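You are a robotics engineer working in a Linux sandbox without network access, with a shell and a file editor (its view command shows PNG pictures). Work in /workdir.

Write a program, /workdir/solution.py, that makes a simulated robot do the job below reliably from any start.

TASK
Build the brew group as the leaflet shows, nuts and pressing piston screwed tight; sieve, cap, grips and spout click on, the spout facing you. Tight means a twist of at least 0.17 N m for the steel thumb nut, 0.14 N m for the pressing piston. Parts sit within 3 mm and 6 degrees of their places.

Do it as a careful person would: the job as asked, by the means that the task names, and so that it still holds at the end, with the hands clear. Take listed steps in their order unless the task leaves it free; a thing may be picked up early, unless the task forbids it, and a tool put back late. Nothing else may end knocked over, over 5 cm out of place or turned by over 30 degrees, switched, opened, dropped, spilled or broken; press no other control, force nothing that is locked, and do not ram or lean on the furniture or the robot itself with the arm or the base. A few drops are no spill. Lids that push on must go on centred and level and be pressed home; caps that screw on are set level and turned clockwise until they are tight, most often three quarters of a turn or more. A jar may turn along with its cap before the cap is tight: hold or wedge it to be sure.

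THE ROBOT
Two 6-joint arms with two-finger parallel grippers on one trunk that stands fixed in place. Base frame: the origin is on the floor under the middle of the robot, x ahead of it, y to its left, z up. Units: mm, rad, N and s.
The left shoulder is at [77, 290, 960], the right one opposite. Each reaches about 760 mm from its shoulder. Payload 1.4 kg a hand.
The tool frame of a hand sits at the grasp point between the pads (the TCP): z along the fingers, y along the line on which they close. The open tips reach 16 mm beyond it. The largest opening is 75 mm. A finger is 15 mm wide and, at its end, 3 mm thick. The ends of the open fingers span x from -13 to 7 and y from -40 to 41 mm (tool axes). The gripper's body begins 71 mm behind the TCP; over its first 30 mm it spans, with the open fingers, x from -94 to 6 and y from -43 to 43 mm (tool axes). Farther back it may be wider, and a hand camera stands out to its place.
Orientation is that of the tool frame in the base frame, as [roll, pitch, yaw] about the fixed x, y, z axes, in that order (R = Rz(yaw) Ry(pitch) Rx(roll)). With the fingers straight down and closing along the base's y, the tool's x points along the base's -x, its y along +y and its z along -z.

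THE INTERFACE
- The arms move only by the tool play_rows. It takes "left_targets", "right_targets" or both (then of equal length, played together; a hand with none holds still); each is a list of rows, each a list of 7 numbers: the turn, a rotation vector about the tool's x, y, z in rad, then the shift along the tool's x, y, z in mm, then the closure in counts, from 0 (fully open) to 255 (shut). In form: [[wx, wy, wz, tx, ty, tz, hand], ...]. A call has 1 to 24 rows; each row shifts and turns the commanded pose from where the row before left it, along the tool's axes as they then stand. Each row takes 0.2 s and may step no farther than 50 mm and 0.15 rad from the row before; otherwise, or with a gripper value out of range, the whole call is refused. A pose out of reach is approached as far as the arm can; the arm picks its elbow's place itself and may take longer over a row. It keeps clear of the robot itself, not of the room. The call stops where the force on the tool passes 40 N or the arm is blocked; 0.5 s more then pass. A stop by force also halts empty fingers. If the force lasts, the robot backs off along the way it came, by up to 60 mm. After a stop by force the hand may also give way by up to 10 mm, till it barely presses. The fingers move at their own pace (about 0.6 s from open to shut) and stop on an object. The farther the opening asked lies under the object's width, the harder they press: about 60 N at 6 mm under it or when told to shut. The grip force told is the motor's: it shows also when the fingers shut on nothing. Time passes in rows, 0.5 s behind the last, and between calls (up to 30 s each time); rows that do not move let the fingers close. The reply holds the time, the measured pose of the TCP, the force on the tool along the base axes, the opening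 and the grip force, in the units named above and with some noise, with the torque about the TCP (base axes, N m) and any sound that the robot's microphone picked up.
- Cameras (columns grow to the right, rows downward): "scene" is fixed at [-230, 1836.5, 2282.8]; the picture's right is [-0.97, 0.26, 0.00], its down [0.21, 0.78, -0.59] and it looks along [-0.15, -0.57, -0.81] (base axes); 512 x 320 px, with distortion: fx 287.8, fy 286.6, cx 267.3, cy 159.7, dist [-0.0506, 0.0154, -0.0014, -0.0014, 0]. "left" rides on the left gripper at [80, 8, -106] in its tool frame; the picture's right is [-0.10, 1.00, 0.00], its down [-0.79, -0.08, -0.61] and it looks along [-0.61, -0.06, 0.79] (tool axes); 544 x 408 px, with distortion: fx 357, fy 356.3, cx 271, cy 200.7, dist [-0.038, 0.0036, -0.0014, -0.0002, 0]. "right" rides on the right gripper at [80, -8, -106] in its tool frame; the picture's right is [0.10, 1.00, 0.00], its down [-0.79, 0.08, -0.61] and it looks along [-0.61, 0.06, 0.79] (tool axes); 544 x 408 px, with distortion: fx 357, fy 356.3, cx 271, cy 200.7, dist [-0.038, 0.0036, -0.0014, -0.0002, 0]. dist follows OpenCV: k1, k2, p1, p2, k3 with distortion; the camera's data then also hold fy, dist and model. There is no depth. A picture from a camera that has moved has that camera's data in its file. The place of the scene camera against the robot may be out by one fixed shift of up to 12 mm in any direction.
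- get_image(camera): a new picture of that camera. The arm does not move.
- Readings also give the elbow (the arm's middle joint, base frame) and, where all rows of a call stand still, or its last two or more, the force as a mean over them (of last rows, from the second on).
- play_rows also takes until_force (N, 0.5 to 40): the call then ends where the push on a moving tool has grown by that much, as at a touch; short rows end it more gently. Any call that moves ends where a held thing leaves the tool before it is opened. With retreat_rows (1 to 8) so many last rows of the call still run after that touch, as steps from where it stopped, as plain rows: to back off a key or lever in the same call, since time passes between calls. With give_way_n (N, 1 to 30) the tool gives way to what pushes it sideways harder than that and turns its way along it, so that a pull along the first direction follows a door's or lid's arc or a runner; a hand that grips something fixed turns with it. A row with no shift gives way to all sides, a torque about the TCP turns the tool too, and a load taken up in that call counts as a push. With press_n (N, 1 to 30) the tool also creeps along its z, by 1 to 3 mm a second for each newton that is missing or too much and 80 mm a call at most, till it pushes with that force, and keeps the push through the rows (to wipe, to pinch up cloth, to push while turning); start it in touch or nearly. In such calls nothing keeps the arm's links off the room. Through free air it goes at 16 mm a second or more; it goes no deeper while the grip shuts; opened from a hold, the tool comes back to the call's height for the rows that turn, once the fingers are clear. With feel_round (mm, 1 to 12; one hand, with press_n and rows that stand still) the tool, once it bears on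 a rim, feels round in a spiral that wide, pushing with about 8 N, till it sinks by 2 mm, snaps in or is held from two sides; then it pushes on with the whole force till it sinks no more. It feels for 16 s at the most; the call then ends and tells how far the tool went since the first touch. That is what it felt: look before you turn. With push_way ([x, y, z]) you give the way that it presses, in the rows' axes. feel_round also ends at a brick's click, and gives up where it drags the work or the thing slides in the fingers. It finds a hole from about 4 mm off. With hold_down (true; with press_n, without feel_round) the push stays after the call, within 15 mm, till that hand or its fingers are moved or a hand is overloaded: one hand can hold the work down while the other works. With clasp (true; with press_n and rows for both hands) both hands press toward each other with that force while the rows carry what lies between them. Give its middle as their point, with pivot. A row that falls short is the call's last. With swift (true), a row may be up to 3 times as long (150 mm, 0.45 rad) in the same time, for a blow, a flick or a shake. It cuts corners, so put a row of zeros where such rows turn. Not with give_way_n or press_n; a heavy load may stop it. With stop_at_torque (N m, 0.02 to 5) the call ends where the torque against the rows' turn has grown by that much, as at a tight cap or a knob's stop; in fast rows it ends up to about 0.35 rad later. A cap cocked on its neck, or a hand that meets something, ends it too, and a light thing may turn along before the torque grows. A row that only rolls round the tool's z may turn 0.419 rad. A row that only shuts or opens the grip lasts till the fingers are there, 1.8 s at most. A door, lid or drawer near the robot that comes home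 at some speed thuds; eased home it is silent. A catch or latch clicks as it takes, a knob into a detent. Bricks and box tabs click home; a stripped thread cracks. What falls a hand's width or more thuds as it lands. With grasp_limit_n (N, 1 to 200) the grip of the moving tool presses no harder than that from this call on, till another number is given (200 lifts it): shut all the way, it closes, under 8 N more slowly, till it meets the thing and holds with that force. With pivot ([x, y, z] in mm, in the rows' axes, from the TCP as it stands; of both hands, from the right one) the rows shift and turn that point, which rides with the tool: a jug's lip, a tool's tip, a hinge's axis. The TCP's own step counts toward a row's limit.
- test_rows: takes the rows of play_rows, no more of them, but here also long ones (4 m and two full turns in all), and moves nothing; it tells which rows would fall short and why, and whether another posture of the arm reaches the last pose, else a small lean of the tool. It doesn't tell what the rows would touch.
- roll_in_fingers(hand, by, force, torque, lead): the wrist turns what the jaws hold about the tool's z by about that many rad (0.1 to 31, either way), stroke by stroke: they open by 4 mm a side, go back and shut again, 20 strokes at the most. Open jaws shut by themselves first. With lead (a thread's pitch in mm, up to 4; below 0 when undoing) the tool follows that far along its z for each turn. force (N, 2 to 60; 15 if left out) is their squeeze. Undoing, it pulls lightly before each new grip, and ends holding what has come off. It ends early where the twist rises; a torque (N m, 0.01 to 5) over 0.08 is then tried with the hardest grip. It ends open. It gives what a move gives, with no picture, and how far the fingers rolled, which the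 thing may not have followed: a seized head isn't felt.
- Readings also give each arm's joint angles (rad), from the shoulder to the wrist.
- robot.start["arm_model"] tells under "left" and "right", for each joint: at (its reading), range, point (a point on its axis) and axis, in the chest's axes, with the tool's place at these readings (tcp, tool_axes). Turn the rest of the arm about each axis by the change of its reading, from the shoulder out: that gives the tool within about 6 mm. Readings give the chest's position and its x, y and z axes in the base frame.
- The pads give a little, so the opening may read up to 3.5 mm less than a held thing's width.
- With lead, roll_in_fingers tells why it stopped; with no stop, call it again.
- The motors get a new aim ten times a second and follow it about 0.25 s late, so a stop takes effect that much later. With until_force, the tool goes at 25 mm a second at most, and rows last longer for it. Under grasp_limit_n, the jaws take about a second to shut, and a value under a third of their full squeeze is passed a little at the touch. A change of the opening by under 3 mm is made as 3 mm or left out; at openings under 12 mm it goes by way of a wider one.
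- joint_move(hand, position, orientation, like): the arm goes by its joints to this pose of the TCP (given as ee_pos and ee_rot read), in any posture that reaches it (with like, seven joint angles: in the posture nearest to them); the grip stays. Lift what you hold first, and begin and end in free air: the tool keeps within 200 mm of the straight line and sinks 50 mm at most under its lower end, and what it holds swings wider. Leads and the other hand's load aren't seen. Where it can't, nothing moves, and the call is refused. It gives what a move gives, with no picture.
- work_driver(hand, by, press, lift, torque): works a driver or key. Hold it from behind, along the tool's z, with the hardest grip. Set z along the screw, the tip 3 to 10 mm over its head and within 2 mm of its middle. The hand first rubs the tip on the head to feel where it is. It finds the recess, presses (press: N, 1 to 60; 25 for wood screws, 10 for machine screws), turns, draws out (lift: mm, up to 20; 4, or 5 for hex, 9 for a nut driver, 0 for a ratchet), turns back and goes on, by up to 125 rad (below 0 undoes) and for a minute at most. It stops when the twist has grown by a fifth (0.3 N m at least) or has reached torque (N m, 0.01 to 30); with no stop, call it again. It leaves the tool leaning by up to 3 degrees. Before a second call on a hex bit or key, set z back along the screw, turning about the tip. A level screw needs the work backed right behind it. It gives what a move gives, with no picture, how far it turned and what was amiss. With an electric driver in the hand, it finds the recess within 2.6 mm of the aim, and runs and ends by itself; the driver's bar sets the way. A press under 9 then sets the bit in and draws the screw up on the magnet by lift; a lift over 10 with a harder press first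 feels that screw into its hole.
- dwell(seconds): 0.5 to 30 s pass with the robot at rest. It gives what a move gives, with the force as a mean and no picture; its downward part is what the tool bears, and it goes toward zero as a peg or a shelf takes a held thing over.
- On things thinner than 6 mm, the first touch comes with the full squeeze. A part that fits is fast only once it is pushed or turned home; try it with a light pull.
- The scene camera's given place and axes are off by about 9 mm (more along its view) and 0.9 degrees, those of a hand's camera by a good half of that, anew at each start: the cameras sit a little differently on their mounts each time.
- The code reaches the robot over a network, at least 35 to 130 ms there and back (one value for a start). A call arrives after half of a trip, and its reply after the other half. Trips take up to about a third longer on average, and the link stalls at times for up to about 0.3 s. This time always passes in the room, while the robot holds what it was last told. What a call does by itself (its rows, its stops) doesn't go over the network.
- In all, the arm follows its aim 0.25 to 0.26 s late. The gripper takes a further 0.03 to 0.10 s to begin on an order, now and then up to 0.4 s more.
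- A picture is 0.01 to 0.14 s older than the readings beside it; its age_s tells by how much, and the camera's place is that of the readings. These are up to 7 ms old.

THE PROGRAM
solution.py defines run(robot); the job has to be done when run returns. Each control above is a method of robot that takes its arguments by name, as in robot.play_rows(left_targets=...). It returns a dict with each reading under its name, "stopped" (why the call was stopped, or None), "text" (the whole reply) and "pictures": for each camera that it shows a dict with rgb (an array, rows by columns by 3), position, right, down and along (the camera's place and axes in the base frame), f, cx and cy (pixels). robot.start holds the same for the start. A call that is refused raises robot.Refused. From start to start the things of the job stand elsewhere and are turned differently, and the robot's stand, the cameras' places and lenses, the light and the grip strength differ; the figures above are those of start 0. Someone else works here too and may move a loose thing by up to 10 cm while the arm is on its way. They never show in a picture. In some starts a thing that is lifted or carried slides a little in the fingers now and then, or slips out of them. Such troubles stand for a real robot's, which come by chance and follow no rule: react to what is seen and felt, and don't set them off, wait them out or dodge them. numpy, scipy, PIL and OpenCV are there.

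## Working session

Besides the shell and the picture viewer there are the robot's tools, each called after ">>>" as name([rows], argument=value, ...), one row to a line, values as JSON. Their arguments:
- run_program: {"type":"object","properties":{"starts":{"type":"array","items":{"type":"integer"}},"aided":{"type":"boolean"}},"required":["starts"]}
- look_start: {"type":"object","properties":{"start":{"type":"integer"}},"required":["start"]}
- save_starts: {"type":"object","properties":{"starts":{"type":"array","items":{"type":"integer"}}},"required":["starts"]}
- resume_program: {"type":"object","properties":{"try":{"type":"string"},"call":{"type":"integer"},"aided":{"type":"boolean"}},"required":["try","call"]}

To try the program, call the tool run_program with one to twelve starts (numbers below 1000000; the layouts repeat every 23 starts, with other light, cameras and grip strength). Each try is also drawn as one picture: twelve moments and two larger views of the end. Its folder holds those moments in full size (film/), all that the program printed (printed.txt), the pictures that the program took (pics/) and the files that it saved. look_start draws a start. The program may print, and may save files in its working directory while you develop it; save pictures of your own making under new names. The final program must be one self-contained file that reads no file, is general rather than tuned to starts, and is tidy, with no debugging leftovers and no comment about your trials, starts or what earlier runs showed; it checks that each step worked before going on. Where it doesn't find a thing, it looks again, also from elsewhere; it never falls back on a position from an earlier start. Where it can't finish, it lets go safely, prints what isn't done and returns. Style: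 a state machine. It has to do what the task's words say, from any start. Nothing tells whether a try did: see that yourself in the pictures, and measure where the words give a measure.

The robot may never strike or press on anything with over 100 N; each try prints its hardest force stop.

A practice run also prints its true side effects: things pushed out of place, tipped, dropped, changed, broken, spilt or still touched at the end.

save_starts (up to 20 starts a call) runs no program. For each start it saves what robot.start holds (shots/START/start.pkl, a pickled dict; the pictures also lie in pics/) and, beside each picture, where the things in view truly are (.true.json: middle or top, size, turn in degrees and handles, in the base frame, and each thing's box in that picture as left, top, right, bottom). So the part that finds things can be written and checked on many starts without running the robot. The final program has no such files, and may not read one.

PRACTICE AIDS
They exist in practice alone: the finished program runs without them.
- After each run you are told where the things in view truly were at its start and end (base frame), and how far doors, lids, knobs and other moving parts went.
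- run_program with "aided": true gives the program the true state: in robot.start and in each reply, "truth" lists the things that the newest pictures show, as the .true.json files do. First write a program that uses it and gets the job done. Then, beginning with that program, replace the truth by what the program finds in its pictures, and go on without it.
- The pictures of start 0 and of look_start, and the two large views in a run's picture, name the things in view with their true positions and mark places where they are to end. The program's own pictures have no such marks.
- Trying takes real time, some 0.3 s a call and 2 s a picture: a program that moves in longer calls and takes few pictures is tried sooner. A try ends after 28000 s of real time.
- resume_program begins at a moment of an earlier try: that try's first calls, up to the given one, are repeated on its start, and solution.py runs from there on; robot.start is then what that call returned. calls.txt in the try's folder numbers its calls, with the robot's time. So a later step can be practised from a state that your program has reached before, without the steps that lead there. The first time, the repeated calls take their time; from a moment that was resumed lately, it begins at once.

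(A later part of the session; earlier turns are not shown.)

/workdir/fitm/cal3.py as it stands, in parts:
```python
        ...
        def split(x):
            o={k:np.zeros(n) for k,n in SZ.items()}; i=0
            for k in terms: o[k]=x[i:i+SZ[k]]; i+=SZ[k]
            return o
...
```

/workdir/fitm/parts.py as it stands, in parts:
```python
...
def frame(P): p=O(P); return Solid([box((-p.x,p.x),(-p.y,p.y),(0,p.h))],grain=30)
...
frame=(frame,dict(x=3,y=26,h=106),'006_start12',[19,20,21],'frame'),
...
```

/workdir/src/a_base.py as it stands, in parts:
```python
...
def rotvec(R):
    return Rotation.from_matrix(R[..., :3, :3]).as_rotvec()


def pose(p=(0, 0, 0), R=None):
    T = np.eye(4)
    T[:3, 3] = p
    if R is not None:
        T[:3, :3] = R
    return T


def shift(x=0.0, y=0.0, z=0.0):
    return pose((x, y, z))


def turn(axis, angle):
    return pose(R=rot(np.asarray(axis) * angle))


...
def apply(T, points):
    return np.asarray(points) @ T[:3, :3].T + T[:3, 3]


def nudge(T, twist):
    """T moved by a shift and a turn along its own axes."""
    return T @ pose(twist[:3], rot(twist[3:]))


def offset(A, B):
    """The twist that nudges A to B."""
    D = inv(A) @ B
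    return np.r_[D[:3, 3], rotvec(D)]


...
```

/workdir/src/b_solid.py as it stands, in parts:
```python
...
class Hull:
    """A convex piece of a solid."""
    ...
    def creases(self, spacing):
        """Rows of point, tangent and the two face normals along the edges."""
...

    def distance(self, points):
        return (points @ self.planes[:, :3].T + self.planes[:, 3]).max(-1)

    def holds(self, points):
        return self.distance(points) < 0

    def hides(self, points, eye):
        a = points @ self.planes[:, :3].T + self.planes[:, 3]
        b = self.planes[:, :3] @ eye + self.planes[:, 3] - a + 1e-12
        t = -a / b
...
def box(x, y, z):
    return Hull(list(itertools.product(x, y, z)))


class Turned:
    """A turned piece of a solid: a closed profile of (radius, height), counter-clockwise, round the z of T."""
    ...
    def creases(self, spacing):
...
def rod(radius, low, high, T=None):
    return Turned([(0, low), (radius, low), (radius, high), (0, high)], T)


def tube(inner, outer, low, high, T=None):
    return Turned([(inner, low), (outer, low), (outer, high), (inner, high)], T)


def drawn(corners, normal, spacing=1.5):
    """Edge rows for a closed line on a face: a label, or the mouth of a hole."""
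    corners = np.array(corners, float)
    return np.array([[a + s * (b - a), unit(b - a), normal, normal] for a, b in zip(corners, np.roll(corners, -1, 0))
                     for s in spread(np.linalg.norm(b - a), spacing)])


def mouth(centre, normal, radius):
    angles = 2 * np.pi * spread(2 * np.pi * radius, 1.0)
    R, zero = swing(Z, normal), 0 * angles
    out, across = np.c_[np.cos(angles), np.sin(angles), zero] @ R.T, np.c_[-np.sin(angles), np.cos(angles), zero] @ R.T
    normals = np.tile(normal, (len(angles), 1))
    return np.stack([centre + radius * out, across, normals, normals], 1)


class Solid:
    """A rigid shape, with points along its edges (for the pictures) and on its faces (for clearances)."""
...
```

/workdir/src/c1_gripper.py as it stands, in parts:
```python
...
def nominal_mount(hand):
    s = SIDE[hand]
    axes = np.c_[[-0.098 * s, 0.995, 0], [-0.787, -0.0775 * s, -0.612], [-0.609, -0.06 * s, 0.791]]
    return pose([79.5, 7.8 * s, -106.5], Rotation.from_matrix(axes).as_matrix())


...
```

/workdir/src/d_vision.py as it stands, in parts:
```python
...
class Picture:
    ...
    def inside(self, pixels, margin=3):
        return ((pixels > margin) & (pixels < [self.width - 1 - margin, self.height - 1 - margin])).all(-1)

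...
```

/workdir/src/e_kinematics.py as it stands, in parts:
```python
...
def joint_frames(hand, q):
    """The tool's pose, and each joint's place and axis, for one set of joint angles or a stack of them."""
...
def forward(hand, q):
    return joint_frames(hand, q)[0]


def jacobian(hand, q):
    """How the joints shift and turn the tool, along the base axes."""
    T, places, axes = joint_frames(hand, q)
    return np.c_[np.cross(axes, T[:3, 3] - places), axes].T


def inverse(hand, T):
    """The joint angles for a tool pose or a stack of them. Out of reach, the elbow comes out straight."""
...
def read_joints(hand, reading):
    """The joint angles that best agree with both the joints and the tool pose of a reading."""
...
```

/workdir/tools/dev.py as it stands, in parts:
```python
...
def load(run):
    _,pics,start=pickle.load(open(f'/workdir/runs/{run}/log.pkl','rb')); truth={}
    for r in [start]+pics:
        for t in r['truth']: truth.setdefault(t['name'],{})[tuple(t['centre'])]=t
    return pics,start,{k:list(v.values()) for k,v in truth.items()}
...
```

```bash
cd /workdir
cat > src/c2_parts.py <<'EOF'
# ---------------------------------------------------------------- the things' shapes
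# Each stands on its origin as it does in the brew group; the label and the spout face -y.

TABLE = 740.0
BOARD_TOP = TABLE + 8
BOARD_HALF = np.array([145.0, 135.0])
ROD_X, ROD_TOP, FRAME_X, TAB_X = 40.0, 139.5, 56.3, 67.3
PIN_HOLE = np.array([6.0, -13.1, 26.3])
LYING = turn(X, -np.pi / 2)


def base_solid():
    pieces = [box((-92, 92), (-62, 62), (0, 10.2)), box((-65.9, 65.9), (-32.15, 32.15), (10.2, 13.1)),
              box((-13.1, 13.1), (-13.1, 13.1), (13.1, 39.3))]
    for s in (1, -1):
        pieces += [rod(7.45, 13.1, 39.9, shift(s * ROD_X)),
                   Turned([(0, 39.9), (3.95, 39.9), (3.95, ROD_TOP - 2), (2.5, ROD_TOP), (0, ROD_TOP)], shift(s * ROD_X))]
        for t in (1, -1):
            walls = ((50, 62.6, 26.75, 29.4), (50, 52.7, 17.1, 26.75), (59.9, 62.6, 17.1, 26.75))
            pieces += [box((s * x0, s * x1), (t * y0, t * y1), (13.1, 36)) for x0, x1, y0, y1 in walls]
    label = drawn([(-85.5, -59, 10.2), (-6.9, -59, 10.2), (-6.9, -45.7, 10.2), (-85.5, -45.7, 10.2)], Z, 2)
    solid = Solid(pieces, [label, mouth(39.3 * Z, Z, 6.2), mouth(PIN_HOLE, -Y, 2.6), mouth(PIN_HOLE * [1, -1, 1], Y, 2.6)], 2)
    return solid.without_foot()


def cylinder_solid():
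    pieces = [Turned([(19.8, 0), (23.55, 0), (23.55, 38.6), (26, 38.6), (26, 43.1), (25.2, 43.9), (22.8, 43.9), (19.8, 40.8)])]
    for s in (1, -1):
        pieces += [tube(4.65, 7.95, 0, 19.6, shift(s * ROD_X)), box((s * 22, s * 34), (-2, 2), (0, 19.6))]
    return Solid(pieces)


def plate_solid():
    pieces = [tube(19.9, 22.6, 2.9, 10)]
    for s in (1, -1):
        pieces += [box((-58, 58), (s * 26, s * 28), (8, 11.5)), box((s * TAB_X - 2.7, s * TAB_X + 2.7), (-8, 8), (8, 14.5))]
    slab = box((-76, 76), (-28, 28), (3, 8))
    return Solid(pieces + [slab], [mouth([s * ROD_X, 0, 8], Z, 4.65) for s in (1, -1)], 1.6)


def grip_solid():
    head = Hull([(s * x, t * y, z) for s in (1, -1) for t in (1, -1)
                 for x, y, z in ((6.9, 14.9, 8.6), (6.9, 14.9, 13.4), (5.7, 13.7, 14.6))])
    slot = drawn([(-3.2, -8.5, 0), (3.2, -8.5, 0), (3.2, 8.5, 0), (-3.2, 8.5, 0)], -Z, 1.0)
    return Solid([box((-7, 7), (-15, 15), (0, 8)), head], [slot])


BASE = base_solid()
BOARD = Solid([box(*np.c_[-BOARD_HALF, BOARD_HALF], (0, 8))], spacing=4.0, grain=40.0).without_foot()
SOLIDS = {
    "ejector piston": Solid([Turned([
        (0, 0), (4.9, 0), (5.85, 1), (5.85, 7.7), (2.65, 7.7), (2.65, 17.9), (5.85, 17.9), (5.85, 29.3), (18.8, 29.3),
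        (18.8, 33.9), (14.75, 33.9), (14.75, 43.5), (13.3, 45), (0, 45)])]),
    "locking pin": Solid([Turned([
        (0, -30), (6, -30), (6.95, -29), (6.95, -10.8), (4.4, -10.8), (4.4, 0), (2.3, 0), (2.3, 29), (1.3, 30.2),
        (0, 30.2)], LYING)]),
    "piston ring": Solid([Turned([
        (16.2, 0), (18.5, 0), (19.5, 1), (19.5, 5), (18.5, 6), (16.2, 6), (15.3, 5), (15.3, 1)])]),
    "sieve": Solid([Turned([(0, 4.5), (15.2, 4.5), (15.2, 0), (18.9, 0), (18.9, 6), (18, 6.9), (0, 6.9)])]),
    "cylinder": cylinder_solid(),
    "spring": Solid([tube(4.9, 6.7, 0, 58)]),
    "side frame": Solid([box((-2.9, 2.9), (-25.9, 25.9), (0, 105.8))], spacing=1.6),
    "head plate": plate_solid(),
    "thumb nut": Solid([Turned([(4.25, 0), (8, 0), (8, 4.5), (12.3, 4.5), (12.3, 14.1), (11.5, 14.9), (4.25, 14.9)])]),
    "pressing piston": Solid([Turned([
        (0, 0), (18.1, 0), (19.1, 1), (19.1, 26), (23, 26), (23, 29.3), (13.6, 29.3), (13.6, 39.5), (13.9, 39.8),
        (13.9, 59.6), (6.35, 59.6), (6.35, 40), (0, 40)])]),
    "plunger": Solid([Turned([(0, 0), (4.7, 0), (5.9, 1.2), (5.9, 28.7), (4.6, 30), (0, 30)])]),
    "cap": Solid([Turned([
        (0, 10), (6.2, 10), (6.2, 1.5), (7.5, 0), (11.95, 0), (11.95, 13.8), (10.5, 14.9), (3.9, 14.9), (3.9, 22.8),
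        (2.9, 23.8), (0, 23.8)])]),
    "spout": Solid([Turned([(0, 9), (4.3, 9), (4.3, 0), (7.9, 0), (7.9, 17.5), (6.4, 19), (0, 19)]),
                    Turned([(0, 5), (4, 5), (4, 31.1), (3.2, 31.9), (0, 31.9)], shift(z=14.1) @ inv(LYING))]),
    "grip": grip_solid(),
}


EOF
python3 - <<'EOF'
s=open('src/b_solid.py').read()
s=s.replace('''    def holds(self, points):
        return np.any([piece.holds''','''    def without_foot(self):
        """Drops the edges on the table from those that are fitted: the shadow there shifts them."""
        self.creases = self.creases[self.creases[:, 0, 2] > 0.5]
        return self

    def distance(self, points):
        """How far each point lies outside, at the least; below zero inside."""
        return np.min([piece.distance(points) for piece in self.pieces], 0)

    def holds(self, points):
        return np.any([piece.holds''')
s=s.replace('''    def holds(self, points):
        p = apply(self.back, points)
''','''    def distance(self, points):
        p = apply(self.back, points)
        d = np.stack([np.hypot(p[:, 0], p[:, 1]), p[:, 2]], 1)[:, None] - self.a
        s = ((d * self.way).sum(2) / (self.way ** 2).sum(1)).clip(0, 1)
        return np.linalg.norm(d - s[..., None] * self.way, axis=2).min(1) * np.where(self.holds(points), -1, 1)

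    def holds(self, points):
        p = apply(self.back, points)
''')
open('src/b_solid.py','w').write(s)
EOF
cat > src/f_arm.py <<'EOF'
# ---------------------------------------------------------------- one arm: where it truly is, and how to command it

STIFFNESS = np.array([80, 80, 80, 10, 10, 10]) * 1000.0  # N mm for each rad
FRICTION = np.array([7.2, 20, 9.5, 10.7, 11.5, 11]) / 1000  # how far a moving joint trails its command
DROOP = np.array([0, 3, 0.5, 1.7, 0, 0]) / 1000
BACKLASH = np.array([2.7, 1.0, 0.3, 0.2, 1.3, 1.2]) / 1000
FLEX = np.array([0, 0.7, 4.0, 5.0, 3.0, 0]) / 1e6  # bend that the motors do not see, rad for each N mm
# An arm's errors: six joint offsets, the shift of its foot and the tilt of its foot.
ERROR_MEAN = np.array([0, 0.018, 0, 0, 0, 0, 0, 0, 0, 0, -0.018])
ERROR_SPREAD = np.array([0.01, 0.012, 0.015, 0.06, 0.03, 0.05, 15, 8, 8, 0.005, 0.01])


def weight_bend(hand, q):
    """How much more than in mid-reach the arm's own weight bends its joints."""
    T, places, axes = joint_frames(hand, q)
    loads = ((places[1:3].mean(0), 14, 1), (places[2:4].mean(0), 10, 2), (places[3], 4.5, 3), (places[4], 4, 4),
             (apply(T, [-40, 0, -100]), 7, 5))
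    torques = sum(weight * (np.cross(point - places, -Z) * axes).sum(1) * (np.arange(6) <= last)
                  for point, weight, last in loads)
    return FLEX * (torques - [0, 9500, 5500, 400, 0, 0])


def foot(hand, errors):
    return pose(SHOULDERS[hand] + errors[6:9], rot([*errors[9:11], 0])) @ pose(-SHOULDERS[hand])


def true_pose(hand, q, errors):
    return foot(hand, errors) @ forward(hand, q + errors[:6])


class Arm:
    def __init__(self, hand, reading):
        self.hand, self.errors, self.mount = hand, ERROR_MEAN.copy(), nominal_mount(hand)
        self.q = read_joints(hand, reading)
        self.aim, self.slack = self.q.copy(), np.zeros(6)
        self.width, self.closure = reading[hand + "_gripper_width"], 0
        self.held, self.in_hand = None, None

    def note(self, reading, aims):
        """Takes in a reading after the joints were sent along the aims."""
        q, moved = self.q, self.q + self.slack
        for aim in aims:
            q = q.clip(aim + DROOP - FRICTION, aim + DROOP + FRICTION)
            moved = moved.clip(q - BACKLASH, q + BACKLASH)
        self.q, self.width = read_joints(self.hand, reading), reading[self.hand + "_gripper_width"]
        self.slack = (moved - q) if len(aims) else self.slack
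        self.aim = aims[-1] if len(aims) else self.aim

    @property
    def bent(self):
        """The joint angles with their play and bend."""
        return self.q + self.slack + weight_bend(self.hand, self.q)

    @property
    def tool(self):
        return true_pose(self.hand, self.bent, self.errors)

    def pose_at(self, q):
        return true_pose(self.hand, q + weight_bend(self.hand, q), self.errors)

    def rough_joints(self, T):
        return inverse(self.hand, inv(foot(self.hand, self.errors)) @ T) - self.errors[:6]

    def joints_for(self, T):
        q = self.rough_joints(T)
        return q - weight_bend(self.hand, q)

    def lead(self, path):
        """Aims that lie far enough ahead of a path for the joints to follow it against their friction and play."""
        aims, q, ahead = [], self.q + self.slack, (self.aim + DROOP - self.q - self.slack).clip(-FRICTION, FRICTION) / 2
        for target in path:
            moves = abs(target - q) > 0.0003
            ahead = np.where(moves, np.sign(target - q) * (FRICTION + BACKLASH), ahead)
            q = np.where(moves, target, q)
            aims.append(target + ahead - DROOP)
        return aims

    def pushing(self, q, force, point=None):
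        """What to add to an aim so that the tool pushes with a force at a point."""
        J = jacobian(self.hand, q)
        torque = np.zeros(3) if point is None else np.cross(point - self.pose_at(q)[:3, 3], force)
        return J.T @ np.r_[force, torque] / STIFFNESS

    def rows(self, aims, closures):
        poses = forward(self.hand, np.array([self.aim, *aims]))
        steps = [offset(a, b) for a, b in zip(poses, poses[1:])]
        return [[*map(float, step[3:]), *map(float, step[:3]), int(closure)] for step, closure in zip(steps, closures)]

    def shapes(self, width=None):
        """The gripper's solids with their poses in the tool frame."""
        half = (self.width if width is None else width) / 2
        return [(FINGERS[self.hand, s], shift(y=s * half)) for s in (1, -1)] + [(PALM, np.eye(4)), (CAMERA_ARM, np.eye(4))]

    def balls(self, q):
        """Centres and radii of balls that cover the upper arm, the forearm and the wrist."""
        places = apply(foot(self.hand, self.errors), joint_frames(self.hand, q + self.errors[:6])[1])
        centres = np.r_[np.linspace(places[1], places[2], 5), np.linspace(places[2], places[3], 7)[1:], places[4:5]]
        return centres, np.r_[np.full(5, 60.0), np.full(5, 45.0), 55, 62]


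def closure_for(width):
    return int(round(255 * (1 - np.clip(width, 0, WIDEST) / WIDEST)))


def stepped(hand, waypoints, length=40.0, angle=0.13):
    """The straight joint path through the waypoints, cut into steps no longer than given; the first is left out."""
    path = []
    for a, b in zip(waypoints, waypoints[1:]):
        poses = forward(hand, np.linspace(a, b, 9))
        far = np.linalg.norm(np.diff(poses[:, :3, 3], axis=0), axis=1).max() / length
        wide = np.linalg.norm(rotvec(poses[:-1, :3, :3].transpose(0, 2, 1) @ poses[1:, :3, :3]), axis=1).max() / angle
        path += list(np.linspace(a, b, int(8 * max(far, wide)) + 2)[1:])
    return path


class Body:
    """The robot's two arms, and the calls that move them."""

    def __init__(self, robot):
        self.robot, self.reading = robot, robot.start
        self.arms = {hand: Arm(hand, robot.start) for hand in HANDS}
        self.sounds = ""

    def other(self, arm):
        return self.arms[OTHER[arm.hand]]

    def rest(self, arm):
        """Makes the arm's command its present pose."""
        T = forward(arm.hand, arm.q.clip(*JOINT_RANGE))
        self.reading = self.robot.joint_move(hand=arm.hand, position=T[:3, 3].tolist(),
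                                             orientation=Rotation.from_matrix(T[:3, :3]).as_euler("xyz").tolist())
        arm.note(self.reading, [arm.q.clip(*JOINT_RANGE)])

    def play(self, arm, aims, closure=None, **options):
        """Sends aims to an arm, one a row. Tells whether all of them were carried out."""
        arm.closure = arm.closure if closure is None else closure
        aims = stepped(arm.hand, [arm.aim, *np.clip(aims, *JOINT_RANGE)], 49, 0.147)
        for first in range(0, len(aims), 24):
            batch = aims[first:first + 24]
            rows = arm.rows(batch, [arm.closure] * len(batch))
            self.reading = self.robot.play_rows(**{arm.hand + "_targets": rows}, **options)
            self.sounds += self.reading["text"]
            arm.note(self.reading, batch)
            self.other(arm).note(self.reading, [])
            trace_call(arm, self.reading)
            if self.reading["stopped"] or "out of reach" in self.reading["text"]:
                self.rest(arm)
                return False
        return True

    def follow(self, arm, waypoints, length=40.0, closure=None):
        """Moves along straight joint paths and eases into the last waypoint."""
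        path = stepped(arm.hand, [arm.q + arm.slack, *waypoints], length, 0.125)
        before = path[-2] if len(path) > 1 else arm.q + arm.slack
        return self.play(arm, arm.lead(path[:-1] + [0.2 * before + 0.8 * path[-1], path[-1], path[-1]]), closure)

    def line(self, arm, target, length=15.0, closure=None):
        """Moves the tool in a straight line."""
        start = arm.tool
        twist = offset(start, target)
        count = int(np.linalg.norm(twist[:3]) / (0.95 * length)) + 1
        return self.follow(arm, [arm.joints_for(nudge(start, twist * k / count)) for k in range(1, count + 1)], length, closure)

    def settle(self, arm, target, point=(0, 0, 0), within=0.5, tries=4):
        """Corrects the last small error at a point of the tool, as the joints read it."""
        goal = arm.joints_for(target)
        for _ in range(tries):
            if np.linalg.norm(apply(arm.tool, point) - apply(target, point)) < within:
                break
            miss, ahead = goal - arm.q - arm.slack, arm.aim + DROOP - arm.q
            onward = miss * ahead > 0.5 * abs(miss) * FRICTION
            aim = np.where(onward, arm.aim + miss, goal + np.sign(miss) * (0.9 * FRICTION + BACKLASH) - DROOP)
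            self.play(arm, [np.where(abs(miss) > 0.0005, aim, arm.aim)])

    def grip(self, arm, width, force=200):
        """Opens the fingers to a width, or with a width of zero shuts them with a force."""
        return self.play(arm, [arm.aim], closure_for(width), grasp_limit_n=force)


EOF
cat > src/z_dev.py <<'EOF'
# development hooks (stripped by the build)
import pickle, sys, time
LOG = []
def trace(*a):
    print('%6.1f' % time.process_time(), *[np.round(x, 2).tolist() if isinstance(x, (np.ndarray, float, np.floating)) else x for x in a], flush=True)
def trace_call(arm, r):
    extra = [l for l in r['text'].split('\n') if l and not l.startswith(('left_', 'right_', 'time', 'chest', 'left joints', 'right joints'))]
    if extra or r['stopped']: trace('   !', arm.hand, r['time'], r['stopped'], str(extra)[:330])
EOF
cat > tools/devrun.py <<'EOF'
import os
os.environ['OMP_NUM_THREADS']='1'; os.environ['OPENBLAS_NUM_THREADS']='1'
exec(open('/workdir/tools/dev.py').read())
cv2.setNumThreads(1)
EOF
cat > solution.py <<'EOF'
exec(open('/workdir/tools/devrun.py').read())
def run(robot):
    sys.stdout=open('out.txt','w',buffering=1)
    b=Body(robot); rng=np.random.default_rng(1); a=b.arms['left']; b.rest(a); L=[]
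    for k in range(25):
        T=shift(rng.uniform(280,400),rng.uniform(100,300),rng.uniform(915,940))@turn(Z,rng.uniform(-1,.5))@turn(Y,np.pi-rng.uniform(0,.4))
        b.follow(a,[a.joints_for(T)]); 
        for j in range(2):
            if j: T=shift(*rng.normal(size=3)*1.5)@T
            o=[]
            for i in range(5):
                o.append(np.linalg.norm(a.tool[:3,3]-T[:3,3])); L.append((k,j,i,a.joints_for(T),a.q,a.slack,a.aim))
                if i<4: b.settle(a,T,within=0.2,tries=1)
            trace(j,np.array(o))
    pickle.dump(L,open('L.pkl','wb'))
EOF
```

```text
(no output)
```

>>> run_program(starts=[1], aided=true)

```text
start 1: the program ran to its end; ended at 203 s after 224 calls; force stops 0; side effects: none; picture: runs/010_start1/film.png
truly, at the start (base frame, mm): brew group base middle [570.0, 60.0, 810.0], turned -83.0 degrees; ejector piston middle [414.0, 240.0, 770.0], turned 176.0 degrees; locking pin middle [346.0, 317.0, 755.0], turned 102.0 degrees; piston ring middle [369.0, 368.0, 758.0], turned -91.0 degrees; brew cylinder middle [488.0, 246.0, 770.0], turned 91.0 degrees; long spring middle [459.0, 362.0, 777.0], turned -91.0 degrees; side frame middle [564.0, 356.0, 801.0], turned -91.0 degrees; long spring middle [460.0, 422.0, 777.0], turned -91.0 degrees; side frame middle [563.0, 266.0, 801.0], turned -91.0 degrees; head plate middle [626.0, -251.0, 759.0], turned -103.0 degrees; valve plunger middle [516.0, -364.0, 763.0], turned 3.0 degrees; coffee sieve middle [370.0, 438.0, 758.0], turned -91.0 degrees; steel thumb nut middle [535.0, -172.0, 755.0], turned -14.0 degrees; steel thumb nut middle [557.0, -112.0, 755.0], turned -163.0 degrees; pressing piston middle [509.0, -309.0, 778.0], turned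 -23.0 degrees; valve cap middle [401.0, -51.0, 752.0], turned 144.0 degrees
truly, at the end (base frame, mm): brew group base middle [570.0, 60.0, 810.0], turned -83.0 degrees; ejector piston middle [414.0, 240.0, 770.0], turned 176.0 degrees; locking pin middle [346.0, 317.0, 755.0], turned 102.0 degrees; piston ring middle [369.0, 368.0, 758.0], turned -91.0 degrees; brew cylinder middle [488.0, 246.0, 770.0], turned 91.0 degrees; long spring middle [459.0, 362.0, 777.0], turned -91.0 degrees; side frame middle [564.0, 356.0, 801.0], turned -91.0 degrees; long spring middle [460.0, 422.0, 777.0], turned -91.0 degrees; side frame middle [563.0, 266.0, 801.0], turned -91.0 degrees; head plate middle [626.0, -251.0, 759.0], turned -103.0 degrees; valve plunger middle [516.0, -364.0, 763.0], turned 3.0 degrees; coffee sieve middle [370.0, 438.0, 758.0], turned -91.0 degrees; steel thumb nut middle [535.0, -172.0, 755.0], turned -14.0 degrees; steel thumb nut middle [557.0, -112.0, 755.0], turned -163.0 degrees; pressing piston middle [509.0, -309.0, 778.0], turned -23.0 degrees; valve cap middle [401.0, -51.0, 752.0], turned 144.0 degrees
```

```bash
cd /workdir && python3 - <<'EOF'
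import pickle,numpy as np
np.set_printoptions(suppress=True,precision=1,linewidth=170)
for j in '01':
    A=np.array([eval(l[9:]) for l in open('runs/010_start1/out.txt') if l[7]==j]); print(np.median(A,0),np.percentile(A,90,axis=0))
L=pickle.load(open('runs/010_start1/L.pkl','rb'))
for k,j,i,g,q,s,a in L[20:40]: print(k,j,i,(g-q-s)*1000,(a-q)*1000)
EOF
```

```text
[2.8 1.1 1.1 1.3 1. ] [3.9 1.5 1.9 1.8 1.7]
[2.4 1.6 1.3 1.4 1.3] [3.2 3.2 2.  2.6 1.9]
2 0 0 [-3.2  6.2  4.9  1.2  3.9 -4.8] [  4.  -16.8  13.9 -11.2  -7.6 -15.8]
2 0 1 [ 4.5 -2.8  0.3  1.1 -3.   2.4] [ -2.   12.2  14.2   9.    7.3 -13.4]
2 0 2 [ 1.4  3.2  1.  -2.2 -1.3 -0.3] [  7.9 -17.8  14.8   6.7 -11.7   9.6]
2 0 3 [ 1.5 -0.5 -0.2 -3.1 -1.3 -5.3] [  9.3  14.5  14.7 -14.4 -12.9   4.6]
2 0 4 [-3.4 11.3 -5.4  2.3  3.8 -5.7] [  6.  -11.2   9.5 -12.1  -9.1 -15.6]
2 1 0 [  2.7   5.2  -6.1   9.5   2.1 -11.6] [  6.  -11.2   9.5 -12.1  -9.1 -15.6]
2 1 1 [-1.6  7.6 -6.6  5.2 -0.4  0.5] [  4.4  22.6 -15.7  13.1   9.9 -15.1]
2 1 2 [ 0.3 -9.  -2.7 -3.3 -2.2  5.4] [ -6.1  13.6 -18.3   9.8   8.1 -10.2]
2 1 3 [ 3.1  8.3  2.8 -4.5 -1.6  1. ] [ -3.4 -12.7 -15.5 -15.8 -12.   10.9]
2 1 4 [ 0.4  4.7  0.5  6.2  2.  -1.1] [  6.9  19.7   8.6  -9.6 -10.    9.8]
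3 0 0 [-2.8  1.7 -8.4  2.7 -5.4 -0.9] [  4.4  18.7 -18.4  11.7   6.1 -11.9]
3 0 1 [ 0.3  0.7 -0.  -4.2  0.8  0.1] [ -6.2  19.4 -18.4   7.5  -9.6 -11.8]
3 0 2 [ 2.  -0.5  2.3 -0.2  1.4  6.1] [ -4.5  18.9 -16.1 -11.5  12.1  -5.8]
3 0 3 [ 1.2 -2.5  2.2  2.2 -3.8  6.6] [ 7.7 16.8 10.2 -9.1  7.9 16.5]
3 0 4 [-2.9 -3.5  1.9  1.1  1.  -7.5] [  4.7 -24.5  12.2   9.   -9.3   9. ]
3 1 0 [  5.6  -3.6   8.9  -5.5   0.7 -16. ] [  4.7 -24.5  12.2   9.   -9.3   9. ]
3 1 1 [ 0.1  1.1  0.6 -0.4 -1.5 -4.4] [  4.8 -23.4  12.8 -11.7   9.3 -14.3]
3 1 2 [-1.5 -0.2 -4.8  4.5  0.6  2.6] [  3.3  15.7   8.   -6.8  -9.7 -11.7]
3 1 3 [-0.4  0.2 -4.6 -1.7 -1.7  3.1] [ -6.9  16.1 -13.6   6.3   9.2  13. ]
3 1 4 [ 1.4 -0.4 -3.3  4.7 -1.8  0.1] [ -5.1  15.5 -16.9  -6.6 -12.1  13. ]
```

```bash
cd /workdir && cat > solution.py <<'EOF'
exec(open('/workdir/tools/devrun.py').read())
def run(robot):
    sys.stdout=open('out.txt','w',buffering=1)
    b=Body(robot); rng=np.random.default_rng(1); a=b.arms['left']; b.rest(a); L=[]
    T=shift(330,200,930)@turn(Z,-.3)@turn(Y,np.pi-.1)
    b.follow(a,[a.joints_for(T)]); R=[]
    for d in [1.5]*45+[-1.5]*55:
        b.play(a,[a.aim+d/1000]); R.append((a.aim,a.q))
    E={}
    for k in range(10):
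      for mode in range(3):
        T=shift(rng.uniform(280,400),rng.uniform(100,300),rng.uniform(915,940))@turn(Z,rng.uniform(-1,.5))@turn(Y,np.pi-rng.uniform(0,.4))
        g=a.joints_for(T); b.follow(a,[g])
        amp=[np.linspace(3,1,16)*(-1)**np.arange(16),np.repeat(np.linspace(1.8,.7,11)*(-1)**np.arange(11),2),np.linspace(2,0.8,22)*(-1)**np.arange(22)][mode]
        b.play(a,[g-DROOP+s*FRICTION*[1,-1,1.4,1,1,1] for s in amp]+[g-DROOP]); E.setdefault(mode,[]).append(np.r_[(g-a.q)*1000,np.linalg.norm(a.pose_at(a.q)[:3,3]-T[:3,3])])
    for m in E: print(m,np.mean(E[m],0),np.std(E[m],0))
    pickle.dump(R,open('L.pkl','wb'))
EOF
```

```text
(no output)
```

>>> run_program(starts=[1], aided=true)

```text
start 1: the program ran to its end; ended at 283 s after 162 calls; force stops 0; side effects: none; picture: runs/011_start1/film.png
truly, at the start (base frame, mm): brew group base middle [570.0, 60.0, 810.0], turned -83.0 degrees; ejector piston middle [414.0, 240.0, 770.0], turned 176.0 degrees; locking pin middle [346.0, 317.0, 755.0], turned 102.0 degrees; piston ring middle [369.0, 368.0, 758.0], turned -91.0 degrees; brew cylinder middle [488.0, 246.0, 770.0], turned 91.0 degrees; long spring middle [459.0, 362.0, 777.0], turned -91.0 degrees; side frame middle [564.0, 356.0, 801.0], turned -91.0 degrees; long spring middle [460.0, 422.0, 777.0], turned -91.0 degrees; side frame middle [563.0, 266.0, 801.0], turned -91.0 degrees; head plate middle [626.0, -251.0, 759.0], turned -103.0 degrees; valve plunger middle [516.0, -364.0, 763.0], turned 3.0 degrees; coffee sieve middle [370.0, 438.0, 758.0], turned -91.0 degrees; steel thumb nut middle [535.0, -172.0, 755.0], turned -14.0 degrees; steel thumb nut middle [557.0, -112.0, 755.0], turned -163.0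 degrees; pressing piston middle [509.0, -309.0, 778.0], turned -23.0 degrees; valve cap middle [401.0, -51.0, 752.0], turned 144.0 degrees
truly, at the end (base frame, mm): brew group base middle [570.0, 60.0, 810.0], turned -83.0 degrees; ejector piston middle [414.0, 240.0, 770.0], turned 176.0 degrees; locking pin middle [346.0, 317.0, 755.0], turned 102.0 degrees; piston ring middle [369.0, 368.0, 758.0], turned -91.0 degrees; brew cylinder middle [488.0, 246.0, 770.0], turned 91.0 degrees; long spring middle [459.0, 362.0, 777.0], turned -91.0 degrees; side frame middle [564.0, 356.0, 801.0], turned -91.0 degrees; long spring middle [460.0, 422.0, 777.0], turned -91.0 degrees; side frame middle [563.0, 266.0, 801.0], turned -91.0 degrees; head plate middle [626.0, -251.0, 759.0], turned -103.0 degrees; valve plunger middle [516.0, -364.0, 763.0], turned 3.0 degrees; coffee sieve middle [370.0, 438.0, 758.0], turned -91.0 degrees; steel thumb nut middle [535.0, -172.0, 755.0], turned -14.0 degrees; steel thumb nut middle [557.0, -112.0, 755.0], turned -163.0 degrees; pressing piston middle [509.0, -309.0, 778.0], turned -23.0 degrees; valve cap middle [401.0, -51.0, 752.0], turned 144.0 degrees
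```

```bash
cd /workdir && cat runs/011_start1/out.txt; python3 - <<'EOF'
import pickle,numpy as np
np.set_printoptions(suppress=True,precision=0,linewidth=400)
R=np.array(pickle.load(open('runs/011_start1/L.pkl','rb')))
for j in range(6): print(' '.join('%d'%round(x) for x in (R[:,0,j]-R[:,1,j])*1000))
EOF
```

```text
0 [-0.41 -1.35 -4.17  5.11  0.31  1.79  1.53] [1.28 1.22 2.44 2.23 1.35 1.95 0.44]
1 [-1.07 -0.61 -2.55  3.6   0.11  2.87  1.34] [1.55 2.05 2.06 2.89 1.47 2.29 0.56]
2 [-2.13 -1.23 -4.35  3.85 -0.48  2.04  1.83] [2.14 1.28 2.53 1.82 1.22 2.53 0.79]
-1 1 1 1 3 3 4 5 7 5 4 4 4 5 5 4 4 2 3 5 4 2 2 2 2 3 1 3 4 2 3 2 3 1 2 4 5 4 3 4 6 4 4 2 4 4 1 3 2 -2 -2 -2 -3 -5 -6 -7 -8 -7 -7 -7 -9 -8 -7 -6 -8 -5 -5 -6 -7 -4 -6 -6 -7 -9 -5 -7 -5 -4 -6 -7 -8 -1 -3 -5 -6 -5 -5 -5 -6 -6 -5 -6 -4 -6 -3 -5 -5 -4 -5 -5
14 16 13 14 14 17 16 17 14 15 17 18 19 14 15 17 18 20 12 14 15 16 17 12 14 15 16 12 13 13 15 16 14 16 11 12 13 15 17 13 14 15 17 19 12 11 9 7 6 5 3 1 0 -1 -3 -3 -5 -6 -7 -9 -11 -12 -14 -15 -16 -17 -19 -21 -22 -20 -13 -15 -16 -17 -19 -20 -17 -19 -14 -15 -17 -18 -17 -19 -19 -20 -18 -19 -21 -21 -20 -16 -19 -20 -19 -21 -22 -23 -24 -18
12 10 12 11 10 9 10 4 6 6 7 7 5 7 8 8 2 4 6 7 8 10 6 7 8 9 10 10 11 12 9 10 12 13 12 13 14 11 11 13 11 7 8 8 9 8 6 5 3 2 1 -1 -2 -4 -4 -6 -7 -8 -10 -12 -13 -14 -11 -9 -10 -12 -10 -11 -12 -14 -15 -16 -16 -9 -11 -12 -14 -13 -14 -15 -14 -15 -17 -18 -13 -14 -15 -15 -14 -13 -14 -15 -16 -15 -16 -17 -9 -10 -10 -10
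-6 -4 -4 -2 -1 1 3 4 4 7 7 9 11 6 7 9 11 12 7 7 8 10 11 3 6 6 7 5 5 6 8 9 5 6 2 3 5 6 8 3 5 7 8 9 5 4 2 1 -1 -2 -3 -5 -4 -6 -10 -7 -9 -7 -9 -8 -10 -8 -10 -11 -6 -7 -10 -8 -9 -7 -5 -7 -6 -10 -10 -11 -9 -12 -7 -9 -10 -10 -5 -6 -7 -9 -4 -5 -7 -8 -6 -4 -6 -7 -6 -5 -6 -7 -9 -5
-3 -3 -1 0 2 4 3 4 6 8 9 10 7 5 6 8 9 11 5 7 8 9 10 6 7 9 10 7 8 10 10 6 7 9 7 7 8 9 6 5 7 7 8 10 7 3 2 0 -2 -1 -3 -4 -6 -7 -9 -7 -8 -9 -11 -12 -7 -8 -10 -11 -8 -9 -11 -7 -7 -10 -8 -10 -6 -8 -9 -6 -7 -8 -8 -9 -7 -9 -9 -11 -10 -11 -11 -7 -8 -5 -7 -6 -8 -5 -8 -7 -9 -7 -7 -8
12 7 6 8 9 11 7 9 10 12 13 13 13 13 14 16 17 17 15 15 16 16 15 16 17 17 13 11 10 12 12 12 11 13 11 11 10 12 10 10 11 13 11 13 8 6 4 4 2 1 -1 -2 -4 -5 -7 -6 -6 -7 -9 -10 -9 -8 -10 -11 -9 -9 -11 -6 -7 -8 -8 -9 -8 -9 -11 -8 -8 -11 -10 -11 -13 -10 -9 -10 -10 -11 -13 -12 -14 -12 -12 -11 -13 -11 -13 -10 -12 -11 -13 -13
```

```bash
cd /workdir && ls -la . src tools fitm start0 start0/pics && wc -l src/*
```

```text
.:
total 48
drwxr-xr-x 10 agent agent 4096 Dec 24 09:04 .
drwxr-xr-x 22 root  root  4096 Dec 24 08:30 ..
drwxr-xr-x  3 agent agent 4096 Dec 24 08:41 exp
drwxr-xr-x  2 agent agent 4096 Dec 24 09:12 fitm
drwxr-xr-x  2 agent agent 4096 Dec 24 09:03 pics
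drwxr-xr-x 24 agent agent 4096 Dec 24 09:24 runs
drwxr-xr-x 22 agent agent 4096 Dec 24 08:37 shots
-rw-r--r--  1 agent agent 1045 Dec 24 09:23 solution.py
drwxr-xr-x  2 agent agent 4096 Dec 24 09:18 src
drwxr-xr-x  3 agent agent 4096 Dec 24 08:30 start0
drwxr-xr-x  2 agent agent 4096 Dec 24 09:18 tools

fitm:
total 788
drwxr-xr-x  2 agent agent   4096 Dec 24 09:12 .
drwxr-xr-x 10 agent agent   4096 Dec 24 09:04 ..
-rw-r--r--  1 agent agent   2586 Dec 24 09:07 base0.py
-rw-r--r--  1 agent agent    606 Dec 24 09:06 base1.py
-rw-r--r--  1 agent agent    720 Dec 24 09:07 base2.py
-rw-r--r--  1 agent agent 133601 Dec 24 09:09 cal1.pkl
-rw-r--r--  1 agent agent   1212 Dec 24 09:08 cal1.py
-rw-r--r--  1 agent agent 122880 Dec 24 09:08 cal12.pkl
-rw-r--r--  1 agent agent 130880 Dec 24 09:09 cal14.pkl
-rw-r--r--  1 agent agent 125625 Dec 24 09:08 cal16.pkl
-rw-r--r--  1 agent agent    618 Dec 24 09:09 cal2.py
-rw-r--r--  1 agent agent   2194 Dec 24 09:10 cal3.py
-rw-r--r--  1 agent agent    156 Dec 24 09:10 cal4.py
-rw-r--r--  1 agent agent  96406 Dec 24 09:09 cal7.pkl
-rw-r--r--  1 agent agent 128164 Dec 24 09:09 cal9.pkl
-rw-r--r--  1 agent agent   4083 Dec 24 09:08 common.py
-rw-r--r--  1 agent agent   4411 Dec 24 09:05 finger.py
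-rw-r--r--  1 agent agent   2331 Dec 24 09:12 mounts.pkl
-rw-r--r--  1 agent agent   6607 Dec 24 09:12 parts.py

src:
total 68
drwxr-xr-x  2 agent agent  4096 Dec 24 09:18 .
drwxr-xr-x 10 agent agent  4096 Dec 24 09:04 ..
-rw-r--r--  1 agent agent  2026 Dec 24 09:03 a_base.py
-rw-r--r--  1 agent agent 10591 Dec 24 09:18 b_solid.py
-rw-r--r--  1 agent agent  2568 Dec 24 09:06 c1_gripper.py
-rw-r--r--  1 agent agent  4097 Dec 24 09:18 c2_parts.py
-rw-r--r--  1 agent agent 10485 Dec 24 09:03 d_vision.py
-rw-r--r--  1 agent agent  3370 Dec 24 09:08 e_kinematics.py
-rw-r--r--  1 agent agent  8770 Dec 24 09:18 f_arm.py
-rw-r--r--  1 agent agent   506 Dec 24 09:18 z_dev.py

start0:
total 12
drwxr-xr-x  3 agent agent 4096 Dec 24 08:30 .
drwxr-xr-x 10 agent agent 4096 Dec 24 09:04 ..
drwxr-xr-x  2 agent agent 4096 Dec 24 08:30 pics

start0/pics:
total 844
drwxr-xr-x 2 agent agent   4096 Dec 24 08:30 .
drwxr-xr-x 3 agent agent   4096 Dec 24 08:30 ..
-rw-r--r-- 1 agent agent    276 Jan  1  1970 000_left.json
-rw-r--r-- 1 agent agent 295212 Jan  1  1970 000_left.png
-rw-r--r-- 1 agent agent    274 Jan  1  1970 000_right.json
-rw-r--r-- 1 agent agent 245953 Jan  1  1970 000_right.png
-rw-r--r-- 1 agent agent    278 Jan  1  1970 000_scene.json
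-rw-r--r-- 1 agent agent 291435 Jan  1  1970 000_scene.png

tools:
total 36
drwxr-xr-x  2 agent agent 4096 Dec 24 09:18 .
drwxr-xr-x 10 agent agent 4096 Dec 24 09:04 ..
-rw-r--r--  1 agent agent 5357 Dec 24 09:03 dev.py
-rw-r--r--  1 agent agent  148 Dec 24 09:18 devrun.py
-rw-r--r--  1 agent agent  687 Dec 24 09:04 grid.py
-rw-r--r--  1 agent agent  744 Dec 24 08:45 mlog.py
-rw-r--r--  1 agent agent  580 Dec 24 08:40 mont.py
-rw-r--r--  1 agent agent  548 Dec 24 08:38 tab.py
   87 src/a_base.py
  220 src/b_solid.py
   48 src/c1_gripper.py
   77 src/c2_parts.py
  209 src/d_vision.py
   77 src/e_kinematics.py
  179 src/f_arm.py
    8 src/z_dev.py
  905 total
```

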